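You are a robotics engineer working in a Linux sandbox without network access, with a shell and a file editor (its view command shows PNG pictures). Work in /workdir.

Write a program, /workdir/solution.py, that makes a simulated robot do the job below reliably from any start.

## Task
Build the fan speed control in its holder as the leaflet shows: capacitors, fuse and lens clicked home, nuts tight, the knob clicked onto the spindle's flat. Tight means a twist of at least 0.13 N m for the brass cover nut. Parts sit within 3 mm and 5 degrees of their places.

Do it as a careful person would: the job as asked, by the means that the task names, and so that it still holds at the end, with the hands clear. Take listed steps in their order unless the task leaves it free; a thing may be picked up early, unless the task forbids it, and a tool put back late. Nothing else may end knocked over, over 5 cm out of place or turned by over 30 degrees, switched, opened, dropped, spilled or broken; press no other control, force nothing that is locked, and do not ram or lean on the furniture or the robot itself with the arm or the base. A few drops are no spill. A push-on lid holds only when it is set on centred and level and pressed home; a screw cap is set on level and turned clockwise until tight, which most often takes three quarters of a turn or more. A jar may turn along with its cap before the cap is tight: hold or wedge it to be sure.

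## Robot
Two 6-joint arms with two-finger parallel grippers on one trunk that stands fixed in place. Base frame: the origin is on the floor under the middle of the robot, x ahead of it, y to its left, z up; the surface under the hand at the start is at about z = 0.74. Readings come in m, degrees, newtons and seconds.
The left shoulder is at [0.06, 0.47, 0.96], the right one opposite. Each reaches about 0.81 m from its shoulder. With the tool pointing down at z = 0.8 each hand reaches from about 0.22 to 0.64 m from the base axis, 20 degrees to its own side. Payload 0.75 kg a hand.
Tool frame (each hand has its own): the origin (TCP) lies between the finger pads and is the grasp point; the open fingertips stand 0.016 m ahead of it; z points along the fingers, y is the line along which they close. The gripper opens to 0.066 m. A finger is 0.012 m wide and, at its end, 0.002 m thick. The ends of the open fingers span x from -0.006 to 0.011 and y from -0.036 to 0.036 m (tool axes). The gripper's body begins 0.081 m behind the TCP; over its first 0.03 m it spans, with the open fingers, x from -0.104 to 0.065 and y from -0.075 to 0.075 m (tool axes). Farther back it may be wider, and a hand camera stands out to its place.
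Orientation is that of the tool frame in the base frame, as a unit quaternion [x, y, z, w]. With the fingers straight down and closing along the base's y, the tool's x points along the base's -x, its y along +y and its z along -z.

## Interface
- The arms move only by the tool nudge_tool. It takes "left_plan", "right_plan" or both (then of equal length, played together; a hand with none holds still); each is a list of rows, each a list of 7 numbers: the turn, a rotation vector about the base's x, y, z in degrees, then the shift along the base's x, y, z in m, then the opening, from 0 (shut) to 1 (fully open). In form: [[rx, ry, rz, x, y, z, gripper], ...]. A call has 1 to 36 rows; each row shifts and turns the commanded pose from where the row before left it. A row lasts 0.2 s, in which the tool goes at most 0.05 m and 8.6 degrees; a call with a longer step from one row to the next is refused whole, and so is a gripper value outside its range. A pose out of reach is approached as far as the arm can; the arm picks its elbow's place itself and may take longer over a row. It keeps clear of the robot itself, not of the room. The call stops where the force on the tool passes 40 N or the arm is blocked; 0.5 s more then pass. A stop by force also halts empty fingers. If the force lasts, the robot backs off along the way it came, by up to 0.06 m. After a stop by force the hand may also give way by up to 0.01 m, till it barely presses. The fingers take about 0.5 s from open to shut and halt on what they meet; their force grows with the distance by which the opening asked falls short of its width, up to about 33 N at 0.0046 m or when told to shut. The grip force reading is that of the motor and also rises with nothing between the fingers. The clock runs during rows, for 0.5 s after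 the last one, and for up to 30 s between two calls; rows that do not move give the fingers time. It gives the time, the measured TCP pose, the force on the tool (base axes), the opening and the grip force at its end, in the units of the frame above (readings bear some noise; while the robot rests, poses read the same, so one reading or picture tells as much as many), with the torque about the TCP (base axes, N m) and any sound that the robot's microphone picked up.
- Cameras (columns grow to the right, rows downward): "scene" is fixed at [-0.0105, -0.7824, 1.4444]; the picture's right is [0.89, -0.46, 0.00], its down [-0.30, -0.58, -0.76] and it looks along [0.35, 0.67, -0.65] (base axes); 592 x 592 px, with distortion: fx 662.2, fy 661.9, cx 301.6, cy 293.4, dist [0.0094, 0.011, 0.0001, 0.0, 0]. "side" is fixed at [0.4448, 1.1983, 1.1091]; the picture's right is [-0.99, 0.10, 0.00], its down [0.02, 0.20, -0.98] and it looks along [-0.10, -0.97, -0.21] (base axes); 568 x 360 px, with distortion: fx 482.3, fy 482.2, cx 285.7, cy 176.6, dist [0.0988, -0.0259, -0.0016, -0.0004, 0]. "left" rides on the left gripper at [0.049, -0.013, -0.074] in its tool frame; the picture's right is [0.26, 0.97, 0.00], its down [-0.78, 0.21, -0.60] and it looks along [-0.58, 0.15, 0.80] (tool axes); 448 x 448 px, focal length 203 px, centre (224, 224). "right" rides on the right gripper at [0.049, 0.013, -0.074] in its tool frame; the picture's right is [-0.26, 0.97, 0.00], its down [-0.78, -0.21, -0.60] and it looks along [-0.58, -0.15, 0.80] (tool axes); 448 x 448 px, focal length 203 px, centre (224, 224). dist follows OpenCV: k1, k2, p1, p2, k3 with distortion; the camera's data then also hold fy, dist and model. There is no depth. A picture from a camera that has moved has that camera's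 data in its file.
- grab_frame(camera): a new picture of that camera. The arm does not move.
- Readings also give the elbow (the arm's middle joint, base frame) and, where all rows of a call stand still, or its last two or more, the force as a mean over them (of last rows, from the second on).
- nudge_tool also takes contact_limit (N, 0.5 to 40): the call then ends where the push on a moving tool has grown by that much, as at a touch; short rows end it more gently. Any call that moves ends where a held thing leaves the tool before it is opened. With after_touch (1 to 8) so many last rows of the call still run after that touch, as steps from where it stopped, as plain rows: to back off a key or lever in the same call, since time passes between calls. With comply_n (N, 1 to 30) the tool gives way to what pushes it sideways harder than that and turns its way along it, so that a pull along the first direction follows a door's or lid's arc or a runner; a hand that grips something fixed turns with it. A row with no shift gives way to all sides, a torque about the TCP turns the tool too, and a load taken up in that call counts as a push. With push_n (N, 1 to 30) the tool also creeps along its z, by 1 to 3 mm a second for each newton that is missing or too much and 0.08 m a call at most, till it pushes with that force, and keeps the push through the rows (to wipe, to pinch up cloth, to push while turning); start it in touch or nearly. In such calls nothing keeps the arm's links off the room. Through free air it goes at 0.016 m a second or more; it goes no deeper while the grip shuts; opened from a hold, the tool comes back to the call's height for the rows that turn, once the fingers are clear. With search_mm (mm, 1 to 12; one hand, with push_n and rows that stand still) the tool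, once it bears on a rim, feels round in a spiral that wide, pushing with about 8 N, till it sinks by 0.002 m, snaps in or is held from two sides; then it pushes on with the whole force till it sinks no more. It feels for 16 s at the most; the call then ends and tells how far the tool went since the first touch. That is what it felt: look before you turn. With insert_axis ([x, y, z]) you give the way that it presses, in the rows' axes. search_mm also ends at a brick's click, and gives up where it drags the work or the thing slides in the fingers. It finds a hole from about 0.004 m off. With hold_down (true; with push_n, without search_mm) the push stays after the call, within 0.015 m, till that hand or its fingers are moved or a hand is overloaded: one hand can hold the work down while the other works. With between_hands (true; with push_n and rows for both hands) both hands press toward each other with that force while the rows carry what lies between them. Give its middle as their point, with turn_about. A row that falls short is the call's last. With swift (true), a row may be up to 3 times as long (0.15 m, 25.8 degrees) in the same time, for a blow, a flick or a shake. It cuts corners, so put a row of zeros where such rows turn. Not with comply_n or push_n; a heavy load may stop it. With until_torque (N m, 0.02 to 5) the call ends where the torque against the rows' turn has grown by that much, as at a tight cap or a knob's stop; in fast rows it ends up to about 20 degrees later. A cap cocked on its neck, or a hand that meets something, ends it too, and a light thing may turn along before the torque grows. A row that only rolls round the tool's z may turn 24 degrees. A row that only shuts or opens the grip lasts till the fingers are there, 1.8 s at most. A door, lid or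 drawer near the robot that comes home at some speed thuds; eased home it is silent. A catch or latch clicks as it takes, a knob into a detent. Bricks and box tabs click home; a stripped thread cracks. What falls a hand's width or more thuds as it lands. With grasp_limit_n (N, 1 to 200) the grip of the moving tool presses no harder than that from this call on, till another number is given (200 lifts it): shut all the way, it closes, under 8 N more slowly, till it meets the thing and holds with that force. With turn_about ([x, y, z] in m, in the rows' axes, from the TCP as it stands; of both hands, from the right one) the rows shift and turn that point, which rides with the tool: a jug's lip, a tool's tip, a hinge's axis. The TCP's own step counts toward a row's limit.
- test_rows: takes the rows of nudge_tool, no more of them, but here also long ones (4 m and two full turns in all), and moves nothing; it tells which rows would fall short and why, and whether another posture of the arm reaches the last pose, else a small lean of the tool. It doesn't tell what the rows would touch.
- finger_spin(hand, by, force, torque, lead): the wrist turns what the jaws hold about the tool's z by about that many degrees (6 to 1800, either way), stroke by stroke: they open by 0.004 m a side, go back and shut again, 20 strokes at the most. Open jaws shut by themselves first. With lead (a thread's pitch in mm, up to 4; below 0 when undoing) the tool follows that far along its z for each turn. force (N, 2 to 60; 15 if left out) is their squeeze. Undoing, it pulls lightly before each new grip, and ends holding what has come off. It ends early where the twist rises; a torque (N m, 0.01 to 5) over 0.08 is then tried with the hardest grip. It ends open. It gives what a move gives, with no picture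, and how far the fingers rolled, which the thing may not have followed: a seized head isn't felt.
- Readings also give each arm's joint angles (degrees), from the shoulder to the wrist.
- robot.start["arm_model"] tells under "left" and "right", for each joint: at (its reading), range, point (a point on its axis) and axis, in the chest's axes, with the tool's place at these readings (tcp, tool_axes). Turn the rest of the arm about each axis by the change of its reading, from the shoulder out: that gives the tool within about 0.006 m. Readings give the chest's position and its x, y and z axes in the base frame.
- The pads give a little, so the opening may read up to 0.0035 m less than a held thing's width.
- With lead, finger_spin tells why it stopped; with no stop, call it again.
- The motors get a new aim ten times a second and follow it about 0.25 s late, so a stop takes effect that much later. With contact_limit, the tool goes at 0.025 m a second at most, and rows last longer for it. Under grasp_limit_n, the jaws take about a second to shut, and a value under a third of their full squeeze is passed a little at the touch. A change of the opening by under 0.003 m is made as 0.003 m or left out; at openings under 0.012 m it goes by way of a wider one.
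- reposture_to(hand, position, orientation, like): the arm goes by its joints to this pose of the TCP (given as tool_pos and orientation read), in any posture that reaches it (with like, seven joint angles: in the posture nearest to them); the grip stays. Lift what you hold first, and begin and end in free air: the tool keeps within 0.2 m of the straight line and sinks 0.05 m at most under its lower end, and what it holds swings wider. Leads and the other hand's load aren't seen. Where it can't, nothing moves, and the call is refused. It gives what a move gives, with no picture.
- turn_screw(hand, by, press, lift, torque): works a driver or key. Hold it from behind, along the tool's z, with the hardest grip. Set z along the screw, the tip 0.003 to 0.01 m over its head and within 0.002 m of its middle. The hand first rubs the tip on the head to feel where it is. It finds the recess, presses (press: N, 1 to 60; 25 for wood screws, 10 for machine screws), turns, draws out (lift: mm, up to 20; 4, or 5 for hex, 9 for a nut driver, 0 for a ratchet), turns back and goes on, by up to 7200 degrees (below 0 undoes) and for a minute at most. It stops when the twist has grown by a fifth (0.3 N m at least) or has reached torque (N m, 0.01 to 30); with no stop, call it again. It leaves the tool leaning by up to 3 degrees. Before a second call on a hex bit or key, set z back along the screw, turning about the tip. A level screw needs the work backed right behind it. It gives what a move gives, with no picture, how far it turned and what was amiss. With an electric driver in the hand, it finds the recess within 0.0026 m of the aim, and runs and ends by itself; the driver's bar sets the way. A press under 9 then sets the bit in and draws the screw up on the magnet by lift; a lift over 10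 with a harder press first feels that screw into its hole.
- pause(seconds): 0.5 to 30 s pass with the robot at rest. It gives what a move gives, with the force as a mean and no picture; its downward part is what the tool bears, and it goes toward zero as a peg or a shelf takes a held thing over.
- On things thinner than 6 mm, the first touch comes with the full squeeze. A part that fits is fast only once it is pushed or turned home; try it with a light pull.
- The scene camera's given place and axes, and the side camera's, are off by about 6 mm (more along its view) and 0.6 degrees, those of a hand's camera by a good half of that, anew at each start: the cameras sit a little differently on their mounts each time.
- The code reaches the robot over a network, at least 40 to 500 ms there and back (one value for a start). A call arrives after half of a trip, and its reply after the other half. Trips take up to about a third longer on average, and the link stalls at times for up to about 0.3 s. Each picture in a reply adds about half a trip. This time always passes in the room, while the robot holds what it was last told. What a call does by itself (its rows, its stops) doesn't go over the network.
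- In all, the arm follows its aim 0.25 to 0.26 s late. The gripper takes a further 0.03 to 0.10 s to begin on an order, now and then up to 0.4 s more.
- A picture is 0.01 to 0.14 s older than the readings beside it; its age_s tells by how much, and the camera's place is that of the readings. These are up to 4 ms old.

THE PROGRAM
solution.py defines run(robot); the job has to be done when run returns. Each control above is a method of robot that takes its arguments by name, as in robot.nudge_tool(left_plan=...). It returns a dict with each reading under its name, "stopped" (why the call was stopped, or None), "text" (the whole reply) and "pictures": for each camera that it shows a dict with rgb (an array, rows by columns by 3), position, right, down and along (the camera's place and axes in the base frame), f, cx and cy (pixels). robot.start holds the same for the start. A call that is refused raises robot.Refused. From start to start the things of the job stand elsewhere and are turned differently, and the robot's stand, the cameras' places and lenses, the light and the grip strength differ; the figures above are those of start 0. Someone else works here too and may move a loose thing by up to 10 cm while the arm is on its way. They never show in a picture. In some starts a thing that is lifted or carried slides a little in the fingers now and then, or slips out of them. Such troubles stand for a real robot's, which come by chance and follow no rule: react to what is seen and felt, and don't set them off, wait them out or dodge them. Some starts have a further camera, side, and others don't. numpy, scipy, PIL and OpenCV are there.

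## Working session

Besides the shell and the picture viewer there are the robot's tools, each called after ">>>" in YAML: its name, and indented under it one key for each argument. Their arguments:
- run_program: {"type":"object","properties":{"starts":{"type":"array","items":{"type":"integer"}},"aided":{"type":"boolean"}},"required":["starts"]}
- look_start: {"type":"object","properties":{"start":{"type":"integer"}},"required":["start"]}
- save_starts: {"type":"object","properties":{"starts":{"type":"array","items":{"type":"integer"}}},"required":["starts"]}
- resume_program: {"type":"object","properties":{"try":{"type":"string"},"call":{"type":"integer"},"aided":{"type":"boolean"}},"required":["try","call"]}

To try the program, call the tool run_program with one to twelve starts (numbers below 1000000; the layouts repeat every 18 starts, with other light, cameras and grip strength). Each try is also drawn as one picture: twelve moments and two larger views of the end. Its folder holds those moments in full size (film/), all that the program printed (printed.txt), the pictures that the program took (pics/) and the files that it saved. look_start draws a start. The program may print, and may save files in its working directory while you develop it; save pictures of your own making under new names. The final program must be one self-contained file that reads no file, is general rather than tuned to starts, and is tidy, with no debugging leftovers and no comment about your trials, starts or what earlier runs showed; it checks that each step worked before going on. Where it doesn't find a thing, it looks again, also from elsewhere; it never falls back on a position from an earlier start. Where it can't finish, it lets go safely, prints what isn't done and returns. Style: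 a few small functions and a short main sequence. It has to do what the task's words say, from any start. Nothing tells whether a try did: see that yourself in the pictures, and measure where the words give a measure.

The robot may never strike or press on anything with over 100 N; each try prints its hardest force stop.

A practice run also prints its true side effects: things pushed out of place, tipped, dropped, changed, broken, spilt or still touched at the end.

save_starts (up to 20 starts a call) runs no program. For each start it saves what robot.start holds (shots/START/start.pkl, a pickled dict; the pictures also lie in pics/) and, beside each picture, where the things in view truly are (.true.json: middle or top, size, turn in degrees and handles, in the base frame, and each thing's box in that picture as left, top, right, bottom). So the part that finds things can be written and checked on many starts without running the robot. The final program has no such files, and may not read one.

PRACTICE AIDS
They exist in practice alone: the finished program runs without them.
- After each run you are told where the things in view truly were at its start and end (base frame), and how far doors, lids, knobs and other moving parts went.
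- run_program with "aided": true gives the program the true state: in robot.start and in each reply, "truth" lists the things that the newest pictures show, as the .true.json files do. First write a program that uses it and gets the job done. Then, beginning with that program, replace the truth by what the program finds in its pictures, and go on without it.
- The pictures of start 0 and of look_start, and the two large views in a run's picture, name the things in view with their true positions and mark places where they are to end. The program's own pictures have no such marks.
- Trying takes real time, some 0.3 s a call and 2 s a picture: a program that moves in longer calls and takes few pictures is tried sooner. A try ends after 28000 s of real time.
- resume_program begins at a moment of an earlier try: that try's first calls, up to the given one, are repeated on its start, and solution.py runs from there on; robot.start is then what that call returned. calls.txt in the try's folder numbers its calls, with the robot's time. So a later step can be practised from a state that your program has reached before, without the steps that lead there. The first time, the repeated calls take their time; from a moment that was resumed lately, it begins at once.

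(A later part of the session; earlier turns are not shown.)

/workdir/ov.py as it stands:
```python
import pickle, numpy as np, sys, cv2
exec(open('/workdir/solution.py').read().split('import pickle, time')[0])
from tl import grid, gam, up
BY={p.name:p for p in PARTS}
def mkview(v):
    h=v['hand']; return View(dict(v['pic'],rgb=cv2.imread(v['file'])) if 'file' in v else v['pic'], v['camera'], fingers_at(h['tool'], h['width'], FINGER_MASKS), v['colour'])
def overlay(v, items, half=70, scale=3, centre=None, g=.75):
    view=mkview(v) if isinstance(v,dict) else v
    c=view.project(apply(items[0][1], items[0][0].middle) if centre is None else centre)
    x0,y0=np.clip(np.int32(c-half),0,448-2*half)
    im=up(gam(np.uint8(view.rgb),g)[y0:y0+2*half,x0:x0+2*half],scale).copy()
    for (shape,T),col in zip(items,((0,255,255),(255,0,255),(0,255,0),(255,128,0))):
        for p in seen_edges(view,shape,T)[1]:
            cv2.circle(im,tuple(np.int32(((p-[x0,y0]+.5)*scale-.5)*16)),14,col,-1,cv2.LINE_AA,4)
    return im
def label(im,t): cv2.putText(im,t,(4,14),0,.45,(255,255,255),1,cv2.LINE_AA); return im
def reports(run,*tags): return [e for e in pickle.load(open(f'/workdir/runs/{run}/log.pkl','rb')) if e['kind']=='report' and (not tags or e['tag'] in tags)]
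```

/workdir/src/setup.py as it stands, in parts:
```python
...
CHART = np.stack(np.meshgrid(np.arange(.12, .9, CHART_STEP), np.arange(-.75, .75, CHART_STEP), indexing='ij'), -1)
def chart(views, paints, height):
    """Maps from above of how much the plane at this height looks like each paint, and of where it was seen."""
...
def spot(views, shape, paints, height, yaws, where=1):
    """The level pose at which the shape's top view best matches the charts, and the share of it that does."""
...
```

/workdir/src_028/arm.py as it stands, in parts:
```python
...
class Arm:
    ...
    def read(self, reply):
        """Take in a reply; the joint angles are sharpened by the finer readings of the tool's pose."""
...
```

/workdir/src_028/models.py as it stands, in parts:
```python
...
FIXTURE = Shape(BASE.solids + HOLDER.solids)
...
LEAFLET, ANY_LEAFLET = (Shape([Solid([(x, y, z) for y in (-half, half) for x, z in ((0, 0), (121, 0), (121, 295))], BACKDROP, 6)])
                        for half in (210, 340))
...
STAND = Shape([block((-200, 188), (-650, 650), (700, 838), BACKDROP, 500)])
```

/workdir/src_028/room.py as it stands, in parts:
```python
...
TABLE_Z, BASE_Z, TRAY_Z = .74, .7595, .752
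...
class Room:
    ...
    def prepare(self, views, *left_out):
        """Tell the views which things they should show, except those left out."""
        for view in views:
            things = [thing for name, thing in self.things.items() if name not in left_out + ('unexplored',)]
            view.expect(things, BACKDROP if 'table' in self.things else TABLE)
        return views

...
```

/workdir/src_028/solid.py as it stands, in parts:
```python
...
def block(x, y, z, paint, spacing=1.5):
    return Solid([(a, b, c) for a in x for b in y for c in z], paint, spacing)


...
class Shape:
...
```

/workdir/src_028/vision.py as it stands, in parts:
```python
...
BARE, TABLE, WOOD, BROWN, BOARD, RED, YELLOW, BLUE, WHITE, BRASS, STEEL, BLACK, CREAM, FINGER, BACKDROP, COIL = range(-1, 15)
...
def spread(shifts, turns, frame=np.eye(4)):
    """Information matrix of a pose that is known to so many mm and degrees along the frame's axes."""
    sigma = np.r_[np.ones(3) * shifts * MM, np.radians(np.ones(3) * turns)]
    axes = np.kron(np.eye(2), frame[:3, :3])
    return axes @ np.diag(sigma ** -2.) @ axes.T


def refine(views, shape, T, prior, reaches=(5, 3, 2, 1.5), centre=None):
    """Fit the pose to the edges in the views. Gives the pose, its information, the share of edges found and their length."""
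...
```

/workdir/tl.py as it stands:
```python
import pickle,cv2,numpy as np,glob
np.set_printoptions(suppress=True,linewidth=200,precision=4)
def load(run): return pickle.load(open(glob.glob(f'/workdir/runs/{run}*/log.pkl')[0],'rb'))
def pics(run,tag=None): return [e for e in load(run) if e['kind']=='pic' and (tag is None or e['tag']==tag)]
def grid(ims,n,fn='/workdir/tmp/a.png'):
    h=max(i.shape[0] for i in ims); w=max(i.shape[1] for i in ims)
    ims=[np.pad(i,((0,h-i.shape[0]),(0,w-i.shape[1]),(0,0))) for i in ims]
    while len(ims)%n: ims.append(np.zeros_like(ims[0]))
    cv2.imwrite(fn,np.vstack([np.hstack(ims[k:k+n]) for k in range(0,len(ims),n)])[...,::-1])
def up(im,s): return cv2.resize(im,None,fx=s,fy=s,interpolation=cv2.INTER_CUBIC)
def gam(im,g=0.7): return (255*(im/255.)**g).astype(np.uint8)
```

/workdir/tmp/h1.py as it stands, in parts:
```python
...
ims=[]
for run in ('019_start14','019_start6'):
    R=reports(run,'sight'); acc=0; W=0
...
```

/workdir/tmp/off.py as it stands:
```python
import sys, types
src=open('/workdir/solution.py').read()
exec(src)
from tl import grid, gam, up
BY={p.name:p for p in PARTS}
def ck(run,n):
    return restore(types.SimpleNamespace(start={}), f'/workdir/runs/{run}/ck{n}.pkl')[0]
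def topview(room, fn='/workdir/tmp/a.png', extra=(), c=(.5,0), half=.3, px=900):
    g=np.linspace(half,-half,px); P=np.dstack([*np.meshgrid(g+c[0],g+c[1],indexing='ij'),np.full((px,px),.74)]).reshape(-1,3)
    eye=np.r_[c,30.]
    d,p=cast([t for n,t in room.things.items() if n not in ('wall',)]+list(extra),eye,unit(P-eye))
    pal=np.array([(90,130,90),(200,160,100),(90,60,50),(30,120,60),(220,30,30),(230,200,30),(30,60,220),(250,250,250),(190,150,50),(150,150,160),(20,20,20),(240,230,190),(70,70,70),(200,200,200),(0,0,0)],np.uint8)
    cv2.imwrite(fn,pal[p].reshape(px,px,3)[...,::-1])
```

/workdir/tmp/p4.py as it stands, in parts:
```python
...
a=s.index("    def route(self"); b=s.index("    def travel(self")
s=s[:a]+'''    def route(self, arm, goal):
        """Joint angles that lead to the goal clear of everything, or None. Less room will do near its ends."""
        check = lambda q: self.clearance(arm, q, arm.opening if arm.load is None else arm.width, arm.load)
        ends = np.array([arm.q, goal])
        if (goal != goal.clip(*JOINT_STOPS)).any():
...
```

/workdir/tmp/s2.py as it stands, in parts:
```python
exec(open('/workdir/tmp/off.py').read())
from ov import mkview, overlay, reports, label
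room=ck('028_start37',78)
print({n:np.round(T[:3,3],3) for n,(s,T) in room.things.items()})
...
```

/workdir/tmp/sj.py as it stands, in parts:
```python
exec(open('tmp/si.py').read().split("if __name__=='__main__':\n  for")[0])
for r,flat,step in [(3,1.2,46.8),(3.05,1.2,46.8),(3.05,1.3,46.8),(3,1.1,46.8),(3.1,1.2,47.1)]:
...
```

View /workdir/tmp/a.png

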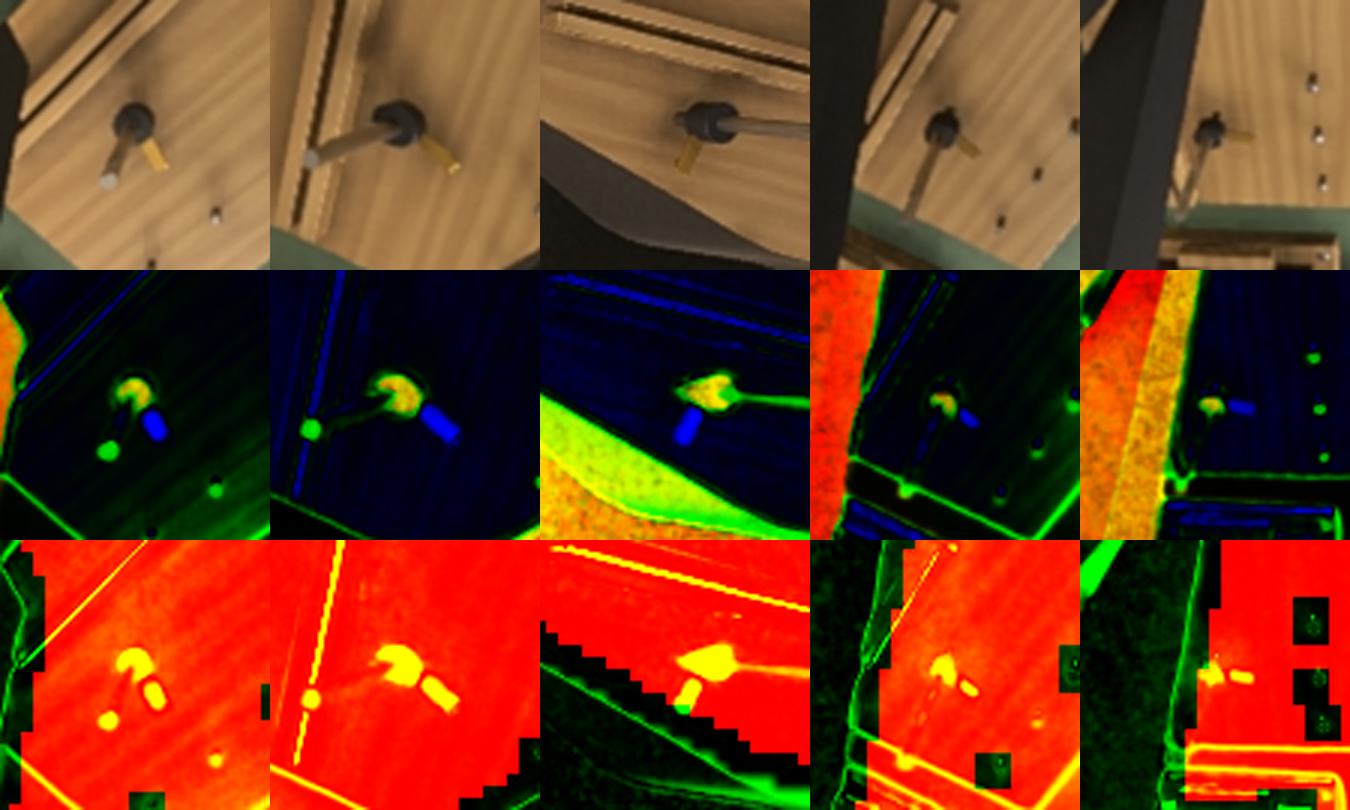

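```bash
cd /workdir; cat > tmp/s3.py <<'EOF'
exec(open('/workdir/tmp/off.py').read())
from ov import mkview, overlay, reports, label
import glob
def survey_of(run):
    es=reports(run,'survey'); B=es[0]['things']['base']
    tr={t['name']:t for e in es for t in ((e['truth'] or {}).get('things',[]) if isinstance(e['truth'],dict) else e['truth'] or [])}
    room=Room.__new__(Room); room.things={'stand':(STAND,np.eye(4)),'base':(FIXTURE,B)}; room.fitted=set()
    return room,[mkview(e) for e in es],tr,es[0]['things']
RUNS=[p.split('/')[3] for p in sorted(glob.glob('/workdir/runs/019*/log.pkl')+glob.glob('/workdir/runs/028*/log.pkl'))]
if __name__=='__main__':
    tiles=[]
    for run in RUNS:
        room,views,tr,th=survey_of(run)
        l=tr['speed control leaflet']['centre']; b=tr['speed control base']['centre']
        print(run,np.round(np.subtract(l,b)[:2],3),tr['speed control leaflet']['yaw'],'est',np.round((th['leaflet']-th['base'])[:2,3],3))
        if run in('028_start37','028_start48','019_start14','028_start45'):
            room.prepare(views,'leaflet','wall')
            c=chart(views,(BACKDROP,TABLE),TABLE_Z)
            tiles.append(np.uint8(255*np.dstack([c[...,0],c[...,1],.5*c[...,2]]).clip(0,1))[::-1,::-1])
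    cv2.imwrite('tmp/a.png',up(np.vstack([np.hstack(tiles[:2]),np.hstack(tiles[2:])]),1)[...,::-1])
EOF
./py tmp/s3.py
```

```text
019_start1 [0.156 0.   ] -90.0 est [0.097 0.001]
019_start10 [0.149 0.01 ] -90.0 est [0.09 0.01]
019_start11 [ 0.156 -0.038] -89.0 est [ 0.097 -0.041]
019_start13 [0.158 0.085] -91.0 est [0.099 0.087]
019_start14 [0.151 0.034] -91.0 est [0.093 0.032]
019_start15 [ 0.153 -0.023] -88.0 est [ 0.094 -0.025]
019_start17 [0.157 0.017] -89.0 est [0.098 0.014]
019_start2 [0.156 0.   ] -90.0 est [0.097 0.001]
019_start5 [0.156 0.   ] -90.0 est [ 0.096 -0.002]
019_start6 [0.161 0.013] -90.0 est [0.102 0.016]
019_start7 [0.153 0.017] -91.0 est [0.094 0.017]
019_start9 [0.156 0.   ] -90.0 est [0.096 0.   ]
028_start36 [0.152 0.001] -88.0 est [ 0.092 -0.002]
028_start37 [0.156 0.   ] -90.0 est [0.177 0.002]
028_start39 [ 0.15  -0.007] -90.0 est [ 0.09  -0.006]
028_start40 [0.156 0.   ] -90.0 est [0.096 0.001]
028_start43 [0.153 0.017] -91.0 est [0.097 0.019]
028_start44 [ 0.156 -0.01 ] -89.0 est [ 0.097 -0.012]
028_start45 [0.156 0.   ] -90.0 est [ 0.096 -0.001]
028_start46 [0.149 0.01 ] -90.0 est [0.09 0.01]
028_start48 [ 0.159 -0.016] -90.0 est [ 0.101 -0.017]
028_start49 [0.158 0.086] -91.0 est [0.098 0.088]
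028_start51 [ 0.153 -0.023] -88.0 est [ 0.094 -0.024]
028_start52 [0.156 0.   ] -90.0 est [0.097 0.001]
```

View /workdir/tmp/a.png

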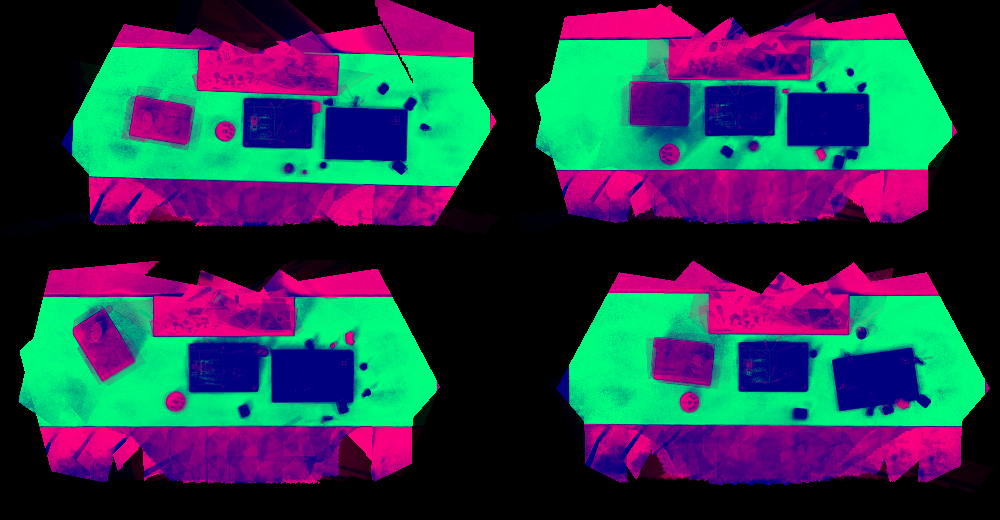

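```bash
cd /workdir; cat > tmp/s4.py <<'EOF'
exec(open('/workdir/tmp/s3.py').read().split("if __name__")[0])
FOOT=Shape([block((0,100),(-210,210),(0,2),BACKDROP,99),block((-15,100),(-225,225),(0,1),TABLE,99)])
for run in RUNS:
    room,views,tr,th=survey_of(run); base=th['base']
    l=tr['speed control leaflet']['centre']; b=tr['speed control base']['centre']
    room.prepare(views,'leaflet','wall'); yaw=np.degrees(np.arctan2(base[1,0],base[0,0]))
    behind=(CHART-base[:2,3])@base[:2,0]>.03
    g,m=spot(views,FOOT,(TABLE,),TABLE_Z,yaw+np.arange(-8,9),behind)
    true=np.subtract(l,b)[:2]-[.06,0]
    mask=behind&~((np.abs(CHART[...,0]-g[0,3]+.007)<.02)&(np.abs(CHART[...,1]-g[1,3])<.23))
    g2,m2=spot(views,FOOT,(TABLE,),TABLE_Z,yaw+np.arange(-8,9),mask)
    f=refine(views, LEAFLET, g, spread((6, 8, .3), (.1, .1, 1)), (9, 6, 4, 2))
    print(run,'err',np.round(1e3*((g-base)[:2,3]-true)),'m %.2f'%m,'second %.2f'%m2,np.round(1e3*((g2-base)[:2,3]-true)),'refined',np.round(1e3*((f.pose-base)[:2,3]-true)),'%.2f'%f.share)
EOF
./py tmp/s4.py
```

```text
019_start1 err [-0. -1.] m 0.38 second 0.18 [120. 437.] refined [1. 1.] 0.63
019_start10 err [ 1. -0.] m 0.32 second 0.22 [ 127. -336.] refined [1. 0.] 0.72
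019_start11 err [ 1. -2.] m 0.36 second 0.22 [127. 362.] refined [ 1. -3.] 0.65
019_start13 err [-1.  1.] m 0.35 second 0.20 [ 122. -375.] refined [1. 2.] 0.68
019_start14 err [ 4. -1.] m 0.33 second 0.24 [ 118. -409.] refined [ 2. -2.] 0.69
019_start15 err [-1. -2.] m 0.34 second 0.25 [128. 343.] refined [ 1. -2.] 0.52
019_start17 err [-1. -4.] m 0.35 second 0.25 [-43. 368.] refined [ 1. -3.] 0.64
019_start2 err [0. 2.] m 0.36 second 0.19 [120. 326.] refined [1. 1.] 0.69
019_start5 err [-2. -1.] m 0.36 second 0.20 [ 106. -443.] refined [ 0. -2.] 0.51
019_start6 err [-1.  4.] m 0.33 second 0.21 [ 128. -431.] refined [1. 3.] 0.71
019_start7 err [1. 1.] m 0.42 second 0.21 [-44. 315.] refined [1. 0.] 0.70
019_start9 err [-0.  2.] m 0.30 second 0.19 [117. 323.] refined [0. 0.] 0.58
028_start36 err [ 0. -4.] m 0.27 second 0.22 [129. 324.] refined [ 0. -3.] 0.53
028_start37 err [1. 1.] m 0.34 second 0.20 [121. 324.] refined [0. 1.] 0.54
028_start39 err [1. 0.] m 0.32 second 0.25 [ 130. -423.] refined [0. 1.] 0.69
028_start40 err [-1.  1.] m 0.34 second 0.22 [119. 373.] refined [0. 1.] 0.59
028_start43 err [0. 1.] m 0.35 second 0.17 [126. 306.] refined [4. 2.] 0.46
028_start44 err [ 1. -1.] m 0.32 second 0.24 [-47. 339.] refined [ 1. -2.] 0.71
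028_start45 err [-1.  1.] m 0.29 second 0.23 [119. 322.] refined [ 0. -0.] 0.65
028_start46 err [ 1. -1.] m 0.33 second 0.21 [ 124. -382.] refined [1. 0.] 0.65
028_start48 err [ 2. -3.] m 0.33 second 0.19 [128. 402.] refined [ 2. -1.] 0.66
028_start49 err [-0.  3.] m 0.41 second 0.22 [ 123. -375.] refined [0. 2.] 0.76
028_start51 err [-1. -0.] m 0.35 second 0.25 [125. 348.] refined [ 1. -1.] 0.54
028_start52 err [-1. -2.] m 0.32 second 0.22 [122. 328.] refined [1. 1.] 0.57
```

```bash
cd /workdir && ls && wc -l src/*.py && cat src/find.py
```

```text
__pycache__
ba0.py
bb.py
d2.py
dev.py
ds.py
dv.py
ed.py
fb.py
fb2.py
kc.py
kin0.py
mk
order
ov.py
pics
py
runs
shots
sim.py
solution.py
specs.py
src
src_016
src_017
src_018
src_019
src_028
start0
tl.py
tmp
w
x_arm.py
x_base.py
x_flat.py
x_knob.py
x_nut.py
   249 src/arm.py
   251 src/find.py
    64 src/geo.py
    57 src/kin.py
    90 src/main.py
    56 src/models.py
   153 src/parts.py
   170 src/plan.py
   115 src/room.py
   153 src/setup.py
   115 src/solid.py
   177 src/vision.py
   404 src/work.py
  2054 total


# ---------------------------------------------------------------- finding the parts

RANDOM = np.random.default_rng(0)


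def map_furniture(room, views):
    """Find the table's outline, the leaflet and the parts board."""
    base = room.pose_of('base')
    green = cv2.morphologyEx(np.uint8(chart(views, [TABLE], TABLE_Z)[..., 0] > .4), cv2.MORPH_OPEN, np.ones((4, 4)))
    outline = cv2.approxPolyDP(cv2.convexHull(cv2.findNonZero(green)), 1, True)[:, 0]
    top = cv2.fillConvexPoly(0 * green, cv2.convexHull(outline), 1)
    room.inland = cv2.distanceTransform(np.pad(top, 1), cv2.DIST_L2, 5)[1:-1, 1:-1] * CHART_STEP
    yaw = np.degrees(np.arctan2(base[1, 0], base[0, 0]))
    behind = np.abs((CHART - base[:2, 3]) @ base[:2, 0] - .13) < .09
    guess, _ = spot(room.prepare(views, 'leaflet', 'wall'), LEAFLET_FOOT, (BACKDROP, TABLE), TABLE_Z, yaw + np.arange(-8, 9), behind)
    leaflet = refine(views, LEAFLET, guess, spread((6, 8, .3), (.1, .1, 1)), (9, 6, 4, 2)).pose
    table = Shape([Solid([(*CHART[i, j] / MM, z) for j, i in outline for z in (-30, -4)], TABLE, 999)])
    room.things.update(leaflet=(LEAFLET, leaflet), wall=(WALL, leaflet), table=(table, shift(TABLE_Z * Z)))
    guess, match = spot(room.prepare(views), TRAY, (WOOD,), TRAY_Z, range(-90, 90, 3), top)
    fits = [refine(views, TRAY, guess @ turn(Z, half), spread((5, 5, 1), (.2, .2, 2)), (7, 4, 2, 1.5)) for half in (0, 180)]
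    if match > .25:
        room.things['tray'] = (TRAY, max(fits, key=lambda fit: fit.share).pose)


def colour_evidence(views, part):
    """For each view and paint of the part, a picture that is above 0 for that paint and below 0 against it."""
    evidence = []
    for view in views:
        strange, maps = view.strangeness(), {}
        for paint in set(part.shape.patches[2]) - {BARE}:
            like = np.maximum(view.likeness(paint), .5 * strange) - .35
            maps[paint] = np.where(view.unexplained(paint) > 0, like, np.minimum(like, .5 * strange) - .1).astype(np.float32)
        evidence.append(maps)
    return evidence


def colour_match(views, evidence, part, poses):
    """For each pose, how much of the part's surface shows its paints, beside a part of its mean size that all does."""
    points, normals, paints = part.shape.patches
    placed, gain = apply(poses, points), 0
    weights = np.where((paints == STEEL) & (part.paint != STEEL), .4, 1)
    for view, maps in zip(views, evidence):
        eye = unit(apply(inverse(poses), view.camera[:3, 3][None])[:, 0] - part.shape.middle)
        areas, pixels = np.maximum(eye @ normals.T, 0) * weights, view.project(placed)
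        areas *= view.inside(pixels)
        for paint, picture in maps.items():
            gain = gain + (areas[:, paints == paint] * sample(picture, pixels[:, paints == paint])).sum(1)
    return gain / (len(views) * .65 * (np.linalg.norm(normals, axis=1) @ weights) / 4)


def rough_poses(views, evidence, part, poses, count, level):
    """Move the poses about, level or freely, till they match the colours; gives the best few and their matches."""
    poses, middle = poses @ shift(part.shape.middle), shift(-part.shape.middle)
    size = np.linalg.norm(part.shape.high - part.shape.middle)
    scale = np.r_[[3 * MM + size / 10] * 2, np.array([3 * MM, .15, .15]) * (not level), .15]
    for shrink in np.geomspace(1, .15, 10):
        steps = RANDOM.normal(size=(len(poses), 8 + 200 // len(poses), 6)) * scale * shrink
        steps[:, 0] = 0
        turns = Rotation.from_rotvec(steps[..., 3:].reshape(-1, 3)).as_matrix().reshape(steps.shape[:2] + (3, 3))
        trials = pose(turns @ poses[:, None, :3, :3], poses[:, None, :3, 3] + steps[..., :3])
        lowest = (trials[..., 2, :3] @ (part.shape.corners - part.shape.middle).T).min(-1) + trials[..., 2, 3]
        trials[..., 2, 3] += np.maximum(TABLE_Z - MM - lowest, 0)
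        scores = colour_match(views, evidence, part, trials.reshape(-1, 4, 4) @ middle).reshape(trials.shape[:2])
        poses, scores = trials[np.arange(len(poses)), scores.argmax(1)], scores.max(1)
        keep = distinct(part, poses, scores)[:max(count, int(len(poses) * .7))]
        poses, scores = poses[keep], scores[keep]
    return poses[:count] @ middle, scores[:count]


def resting_poses(room, part, rest, place):
    """The part at rest, turned all ways, with its first solid above the place and on whatever is there."""
    below = [thing for name, thing in room.things.items() if name in ('tray', 'base', 'contact disc', 'cover') and name != part.name]
    eye = np.r_[place[:2], 1]
    depths = cast(below, eye, unit(np.array([(x, y, -.25) for x, y in product((-4 * MM, 0, 4 * MM), repeat=2)])))[0]
    T = part.resting(rest, np.r_[0, 0, max(1 - np.median(depths), TABLE_Z)])
    return shift(eye - Z) @ turn(Z, np.arange(0, 360, 20)) @ shift(-apply(T, part.shape.middles[0]) * [1, 1, 0]) @ T


def distinct(part, poses, scores):
    """Indices of the poses, best first, without those that are turned nearly like a better one."""
    keep = []
    for k in np.argsort(-scores):
        if not keep or turn_apart(part.look_alikes, poses[k], poses[keep]).min() > 18:
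            keep.append(k)
    return keep


def turn_apart(twins, T, others):
    """Degrees between a pose and others, at the twin that is nearest."""
    traces = np.einsum('tij,...ij->...t', (T @ twins)[:, :3, :3], others[..., :3, :3])
    return np.degrees(np.arccos(np.clip((traces.max(-1) - 1) / 2, -1, 1)))


def views_of(views, point, count):
    """The views that show the point best."""
    def merit(view):
        pixel = view.project(point)
        seen = view.inside(pixel, 15) and view.expected[int(pixel[1]) // 4, int(pixel[0]) // 4] not in (FINGER, BACKDROP)
        return seen / np.linalg.norm(point - view.camera[:3, 3])
    return [view for view in sorted(views, key=merit, reverse=True)[:count] if merit(view)]


def candidates(room, views, part):
    """Where the views show something like the part: (match, pose), best first."""
    room.prepare(views, part.name)
    size = np.sqrt(np.prod(np.sort(part.shape.high - part.shape.low)[1:])) / CHART_STEP / 3
    peaks = []
    for height in (TABLE_Z, TRAY_Z, BASE_Z):
        top = min(apply(part.resting(part.rests[0], height * Z), part.shape.solids[0].corners)[:, 2].max(), height + .04)
        like = chart(views, [part.paint], .7 * top + .3 * height)[..., 0] * (room.inland > 0)
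        score = cv2.GaussianBlur(like, (0, 0), size) - .7 * cv2.GaussianBlur(like, (0, 0), 2.5 * size)
        peaks += [(score[i, j], *CHART[i, j], height) for i, j in np.argwhere((score == cv2.dilate(score, np.ones((7, 7)))) & (score > .02))]
    found, places = [], []
    for score, *place in sorted(peaks, reverse=True):
        near = views_of(views, np.array(place), 4)
        if near and len(found) < 4 and score > .35 * max(peaks)[0] and all(np.linalg.norm(np.subtract(place, other)[:2]) > .018 for other in places):
            starts = np.concatenate([resting_poses(room, part, rest, place) for rest in part.rests[:2]])
            poses, scores = rough_poses(near, colour_evidence(near, part), part, starts, 1, True)
            found.append((scores[0], poses[0]))
            places.append(place)
    return sorted(found, key=lambda find: -find[0])


def line_evidence(views, part, T):
    """How well the part's thin lines (pins, pointer) stand out where this pose shows them; below 0 if they don't."""
    total = 0.
    for view, (start, end) in product(views, part.lines):
        points, eye = apply(T, np.linspace(start, end, 6)), view.camera[:3, 3]
        pixels, distance = view.project(points), np.linalg.norm(points - eye, axis=1)
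        scale = view.focal / distance.mean()
        across = unit(pixels[-1] - pixels[0]) @ [[0, 1], [-1, 0]] * scale * MM
        seen = view.inside(pixels) & (cast(view.hiders + [(part.shape, T)], eye, view.rays(pixels))[0] > distance - 2.5 * MM)
        profile = np.sqrt(sample(view.rgb, pixels[:, None] + np.arange(-3, 3.1, .5)[:, None] * across))
        if seen.sum() > 2:
            profile = profile[seen].mean(0)
            ridge = np.minimum(*[np.linalg.norm(profile[4:9] - flank, axis=1) for flank in (profile[:5], profile[8:])]).max()
            total += (min(ridge, 3) - .8) * np.linalg.norm(pixels[-1] - pixels[0]) / np.linalg.norm(end - start) / 1500
    return total


def off_place(room, part, T):
    """How far this pose of the part is from its place: to the side and upward in m, and turned in degrees."""
    home = room.pose_of('base') @ part.place
    way = apply(T, part.shape.middle) - apply(home, part.shape.middle)
    tilt = np.degrees(np.arccos(np.clip((part.twins[:, 2, 2] * T[2, 2]).max(), -1, 1)))
    return np.linalg.norm(way[:2]), way[2], tilt if part.round else turn_apart(part.twins, T, home)


def unrest(room, part, T):
    """A penalty for a pose that floats, sinks into something, leans on nothing or is an unusual one to rest in."""
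    if off_place(room, part, T)[0] < 4 * MM:
        return 0
    points = apply(T, part.shape.skin_points)
    gaps = [points[:, 2].min() - TABLE_Z] + [shape.distance(apply(inverse(U), points)).min()
                                             for name, (shape, U) in room.things.items() if name not in (part.name, 'table')]
    first, second = np.sort(gaps)[:2] / MM
    lean = min(np.linalg.norm((part.twins[:, :3, :3] @ T[2, :3]) - rest[2, :3], axis=1).min() for rest in part.rests)
    unusual = min(abs(T[2, 2] - part.rests[0][2, 2]), 1.5) * (part.paint != COIL)
    return min(.03 * max(abs(first) - 1, 0), .2) + min(lean, .1) * (.3 + (second > 3)) + .05 * unusual


def fit_part(room, views, part, guess):
    """The pose near the guess that best matches edges and colours in the views, and how well it does."""
    evidence, place = colour_evidence(room.prepare(views, part.name), part), apply(guess, part.shape.middles[0])
    level, free, reaches = spread((4, 4, .5), (.5, .5, 12)), spread(4, 12), (7, 5, 3, 2, 1.5)
    fits, middle = [], shift(part.shape.middles[0])
    if off_place(room, part, guess)[0] < 4 * MM:
        fits.append(refine(views, part.shape, guess, free, reaches))
    for rest in part.rests:
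        poses = rough_poses(views, evidence, part, resting_poses(room, part, rest, place), 2, True)[0]
        fits += [refine(views, part.shape, T, level, reaches) for T in poses]
    leans = pose(Rotation.from_rotvec(RANDOM.normal(size=(54, 3)) * [.5, .5, 0]).as_matrix(), place + 3 * MM * Z) @ shift(-place)
    starts = leans @ np.tile(resting_poses(room, part, part.rests[0], place), (3, 1, 1))
    fits += [refine(views, part.shape, T, free, reaches) for T in rough_poses(views, evidence, part, starts, 5, False)[0]]
    if part.pointed:
        pointed = [max(fit.pose @ turn(Z, np.arange(0, 360, 8)), key=lambda T: line_evidence(views, part, T)) for fit in fits]
        fits = [refine(views, part.shape, T, free if k else level, reaches[1:]) for k, T in enumerate(pointed)]
    length = np.median([fit.length for fit in fits]) + 2
    match = lambda fit: colour_match(views, evidence, part, fit.pose[None])[0]
    merit = lambda fit: ((fit.share - .3) * fit.length / length + .3 * match(fit) - unrest(room, part, fit.pose)
                         + .03 * line_evidence(views, part, fit.pose))
    best = max(fits, key=merit)
    if len(part.twins) > 1:
        others = [best.pose @ middle @ turn(axis, 180) @ inverse(middle) for axis in (X, Y)]
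    elif part.pointed:
        others = []
    else:
        others = best.pose @ middle @ turn(Z, np.arange(20, 360, 20)) @ inverse(middle)
        others = others[np.argsort(-colour_match(views, evidence, part, others))[:6]]
    prior = free if unrest(room, part, best.pose) > .02 else level
    best = max([best] + [refine(views, part.shape, T, prior, reaches[1:]) for T in others], key=merit)
    return best.pose, best.share, match(best)


def find_among(room, views, part):
    """Place the part where the views show it best; False if they don't show it."""
    found = candidates(room, views, part)
    fits = [fit_part(room, views_of(views, apply(T, part.shape.middle), 4) or views, part, T)
            for match, T in found if match > max(found[0][0] - .2, 0)]
    fits = [fit for fit in fits if fit[1] > .33 and fit[2] > .1]
    if fits:
        room.things[part.name] = (part.shape, max(fits, key=lambda fit: fit[1] + .5 * fit[2])[0])
    report('find', part.name, [(round(float(f[1]), 2), round(float(f[2]), 2)) for f in fits])
    return bool(fits)


def nearest_arm(room, point):
    return min(room.arms, key=lambda arm: np.linalg.norm(point - arm.shoulder))


def inspect(room, part, least_share=.33):
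    """Look at the part from close by and from three sides; False if it isn't where it was."""
    guess, views = room.pose_of(part.name), []
    middle, size = apply(guess, part.shape.middle), np.linalg.norm(part.shape.high - part.shape.middle)
    for extra in (.02, 0, 0):
        arm = nearest_arm(room, middle)
        arm.opening = FULL_WIDTH
        view = look_at(room, arm, middle, .115 + size * .8 + extra, views, -.3)
        views += [view] if view else []
    if not views:
        return False
    T, share, match = fit_part(room, views, part, guess)
    if np.linalg.norm(apply(T, part.shape.middle) - middle) > 8 * MM:
        T, share, match = max([(T, share, match), fit_part(room, views, part, T)], key=lambda fit: fit[1])
    report('inspect', part.name, len(views), share, match, views=views, part=part, T=T)
    if share < least_share or match < .13 and off_place(room, part, T)[0] > 4 * MM:
        return False
    sunk = TABLE_Z - apply(T, part.shape.corners)[:, 2].min()
    room.things[part.name] = (part.shape, shift(max(sunk, 0) * Z) @ T)
    return True


def locate(room, part):
    """Make sure where the part is: look where it was, then round about, then all over the table."""
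    if part.name in room.things:
        if inspect(room, part, .42):
            return
        middle = apply(room.things.pop(part.name)[1], part.shape.middle) * [1, 1, 0] + TRAY_Z * Z
        with room.careful():
            views = [look_at(room, nearest_arm(room, middle + step), middle + step, .22)
                     for step in .06 * np.array([-X, Y, X, -Y])]
        if find_among(room, [view for view in views if view], part) and inspect(room, part):
            return
    room.things.pop(part.name, None)
    with room.careful():
        views = survey(room, room.arms[0]) + survey(room, room.arms[1])
    if not (find_among(room, views, part) and inspect(room, part)):
        room.things.pop(part.name, None)
        raise Setback(f'the {part.name} is not to be seen')
```

```bash
cd /workdir && cat src/models.py && cat tmp/s4.py
```

```text
# ---------------------------------------------------------------- the hand, the base and the parts

def finger_shape(side, margin=0.):
    m = margin
    blade = [(x, y, 15.5 + m) for x in (8.25 + m, -1.4 - m) for y in (.1 - m, 2.5 + m)]
    blade += [(19 + m, 4.6 - m, -35), (19 + m, 23 + m, -35), (-24.4 - m, 6.3 - m, -50), (-24.4 - m, 25 + m, -50)]
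    knuckle = [(x, y, z) for y in (5 - m, 30 + m) for x, z in
               ((18, -34), (28 + m, -46), (29 + m, -55), (22, -81), (-20, -81), (-26 - m, -55), (-23, -50))]
    return Shape([Solid(np.multiply(corners, (1, side, 1)), FINGER) for corners in (blade, knuckle)])


def fingers_at(tool, width, shapes):
    return [(shape, tool @ shift(side * width / 2 * Y)) for shape, side in zip(shapes, (-1, 1))]


def pad(x, y, half_x, half_y, paint):
    return block((x - half_x, x + half_x), (y - half_y, y + half_y), (-.1, .04), paint)


def base_shape():
    solids = [block((-54.8, 54.8), (-84.7, 84.7), (-7, 0), BROWN, 2.5), block((-43.5, 45), (7.1, 81.1), (-.1, .02), BOARD),
              pad(28.5, 42, 8.2, 18.2, BLUE), pad(0, 42, 7.2, 16.2, YELLOW), pad(-28.5, 42, 6.7, 14.2, RED),
              pad(0, 71, 17.5, 7.1, WHITE), rod(6.4, (0, 10), BRASS, (0, -38)), rod(2.25, (0, 7), STEEL, (-18.7, -38), 12)]
    for side in (-1, 1):
        sockets = ((28.5, 42 + 12 * side), (0, 42 + 10 * side), (-28.5, 42 + 8 * side), (11 * side, 71))
        solids += [rod(4.05, (0, 7), BRASS, at, 16) for at in sockets]
        solids += [rod(2.15, (0, 36.5), STEEL, (43.6 * side, 8), 12),
                   lathe([(2.45, 36.5), (2.45, 48.5), (1.5, 50.5)], STEEL, (43.6 * side, 8), 12)]
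    return Shape(solids)


def holder_shape():
    solids = [block((-67.5, 67.5), (-97.8, 97.8), (-19, -7), WOOD, 2.5)]
    for side in (-1, 1):
        solids += [block((55.5 * side, 67.5 * side), (-44.7, 44.7), (-7, -2.2), WOOD, 2.5),
                   block((-29.7, 29.7), (85.5 * side, 97.8 * side), (-7, -2.2), WOOD, 2.5)]
        solids += [rod(3.5, (-7.1, -6.8), STEEL, (61.5 * side, y), 12) for y in (-91.5, 91.5)]
    return Shape(solids)


FINGERS = [finger_shape(side) for side in (-1, 1)]
FINGER_MASKS = [finger_shape(side, 1.) for side in (-1, 1)]
BASE, HOLDER = base_shape(), holder_shape()
FIXTURE = Shape(BASE.solids + HOLDER.solids)
TRAY = Shape([block((-75, 75), (-120, 120), (-12, 0), WOOD, 3), block((34, 49), (-13, 112), (0, 8), WOOD, 3),
              block((20, 63), (-54, -38.5), (0, 8), WOOD, 3), block((34, 46), (-99, -87), (0, 10), BARE, 50)]
             + [rod(2, (0, 10), STEEL, (-43, y), 8) for y in (14, 54, 94)])
LEAFLET, ANY_LEAFLET = (Shape([Solid([(x, y, z) for y in (-half, half) for x, z in ((0, 0), (121, 0), (121, 295))], BACKDROP, 6)])
                        for half in (210, 340))
LEAFLET_FOOT = Shape([block((0, 40), (-210, 210), (0, 2), BACKDROP, 99), block((-14, 40), (-240, 240), (0, 1), TABLE, 99)])
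HAND_BODY = Shape([block(x, y, z, FINGER, 50) for x, y, z in (
    ((-106, -58), (-25, 25), (-140, -81)), ((-60, -15), (-25, 25), (-140, -95)), ((-24, 24), (-75, 75), (-102, -81)),
    ((-30, 30), (-42, 42), (-150, -95)), ((20, 66), (-28, 28), (-110, -74)))] + [rod(42, (-235, -140), FINGER, sides=8)])
STAND = Shape([block((-200, 188), (-650, 650), (700, 838), BACKDROP, 500)])
exec(open('/workdir/tmp/s3.py').read().split("if __name__")[0])
FOOT=Shape([block((0,100),(-210,210),(0,2),BACKDROP,99),block((-15,100),(-225,225),(0,1),TABLE,99)])
for run in RUNS:
    room,views,tr,th=survey_of(run); base=th['base']
    l=tr['speed control leaflet']['centre']; b=tr['speed control base']['centre']
    room.prepare(views,'leaflet','wall'); yaw=np.degrees(np.arctan2(base[1,0],base[0,0]))
    behind=(CHART-base[:2,3])@base[:2,0]>.03
    g,m=spot(views,FOOT,(TABLE,),TABLE_Z,yaw+np.arange(-8,9),behind)
    true=np.subtract(l,b)[:2]-[.06,0]
    mask=behind&~((np.abs(CHART[...,0]-g[0,3]+.007)<.02)&(np.abs(CHART[...,1]-g[1,3])<.23))
    g2,m2=spot(views,FOOT,(TABLE,),TABLE_Z,yaw+np.arange(-8,9),mask)
    f=refine(views, LEAFLET, g, spread((6, 8, .3), (.1, .1, 1)), (9, 6, 4, 2))
    print(run,'err',np.round(1e3*((g-base)[:2,3]-true)),'m %.2f'%m,'second %.2f'%m2,np.round(1e3*((g2-base)[:2,3]-true)),'refined',np.round(1e3*((f.pose-base)[:2,3]-true)),'%.2f'%f.share)
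```

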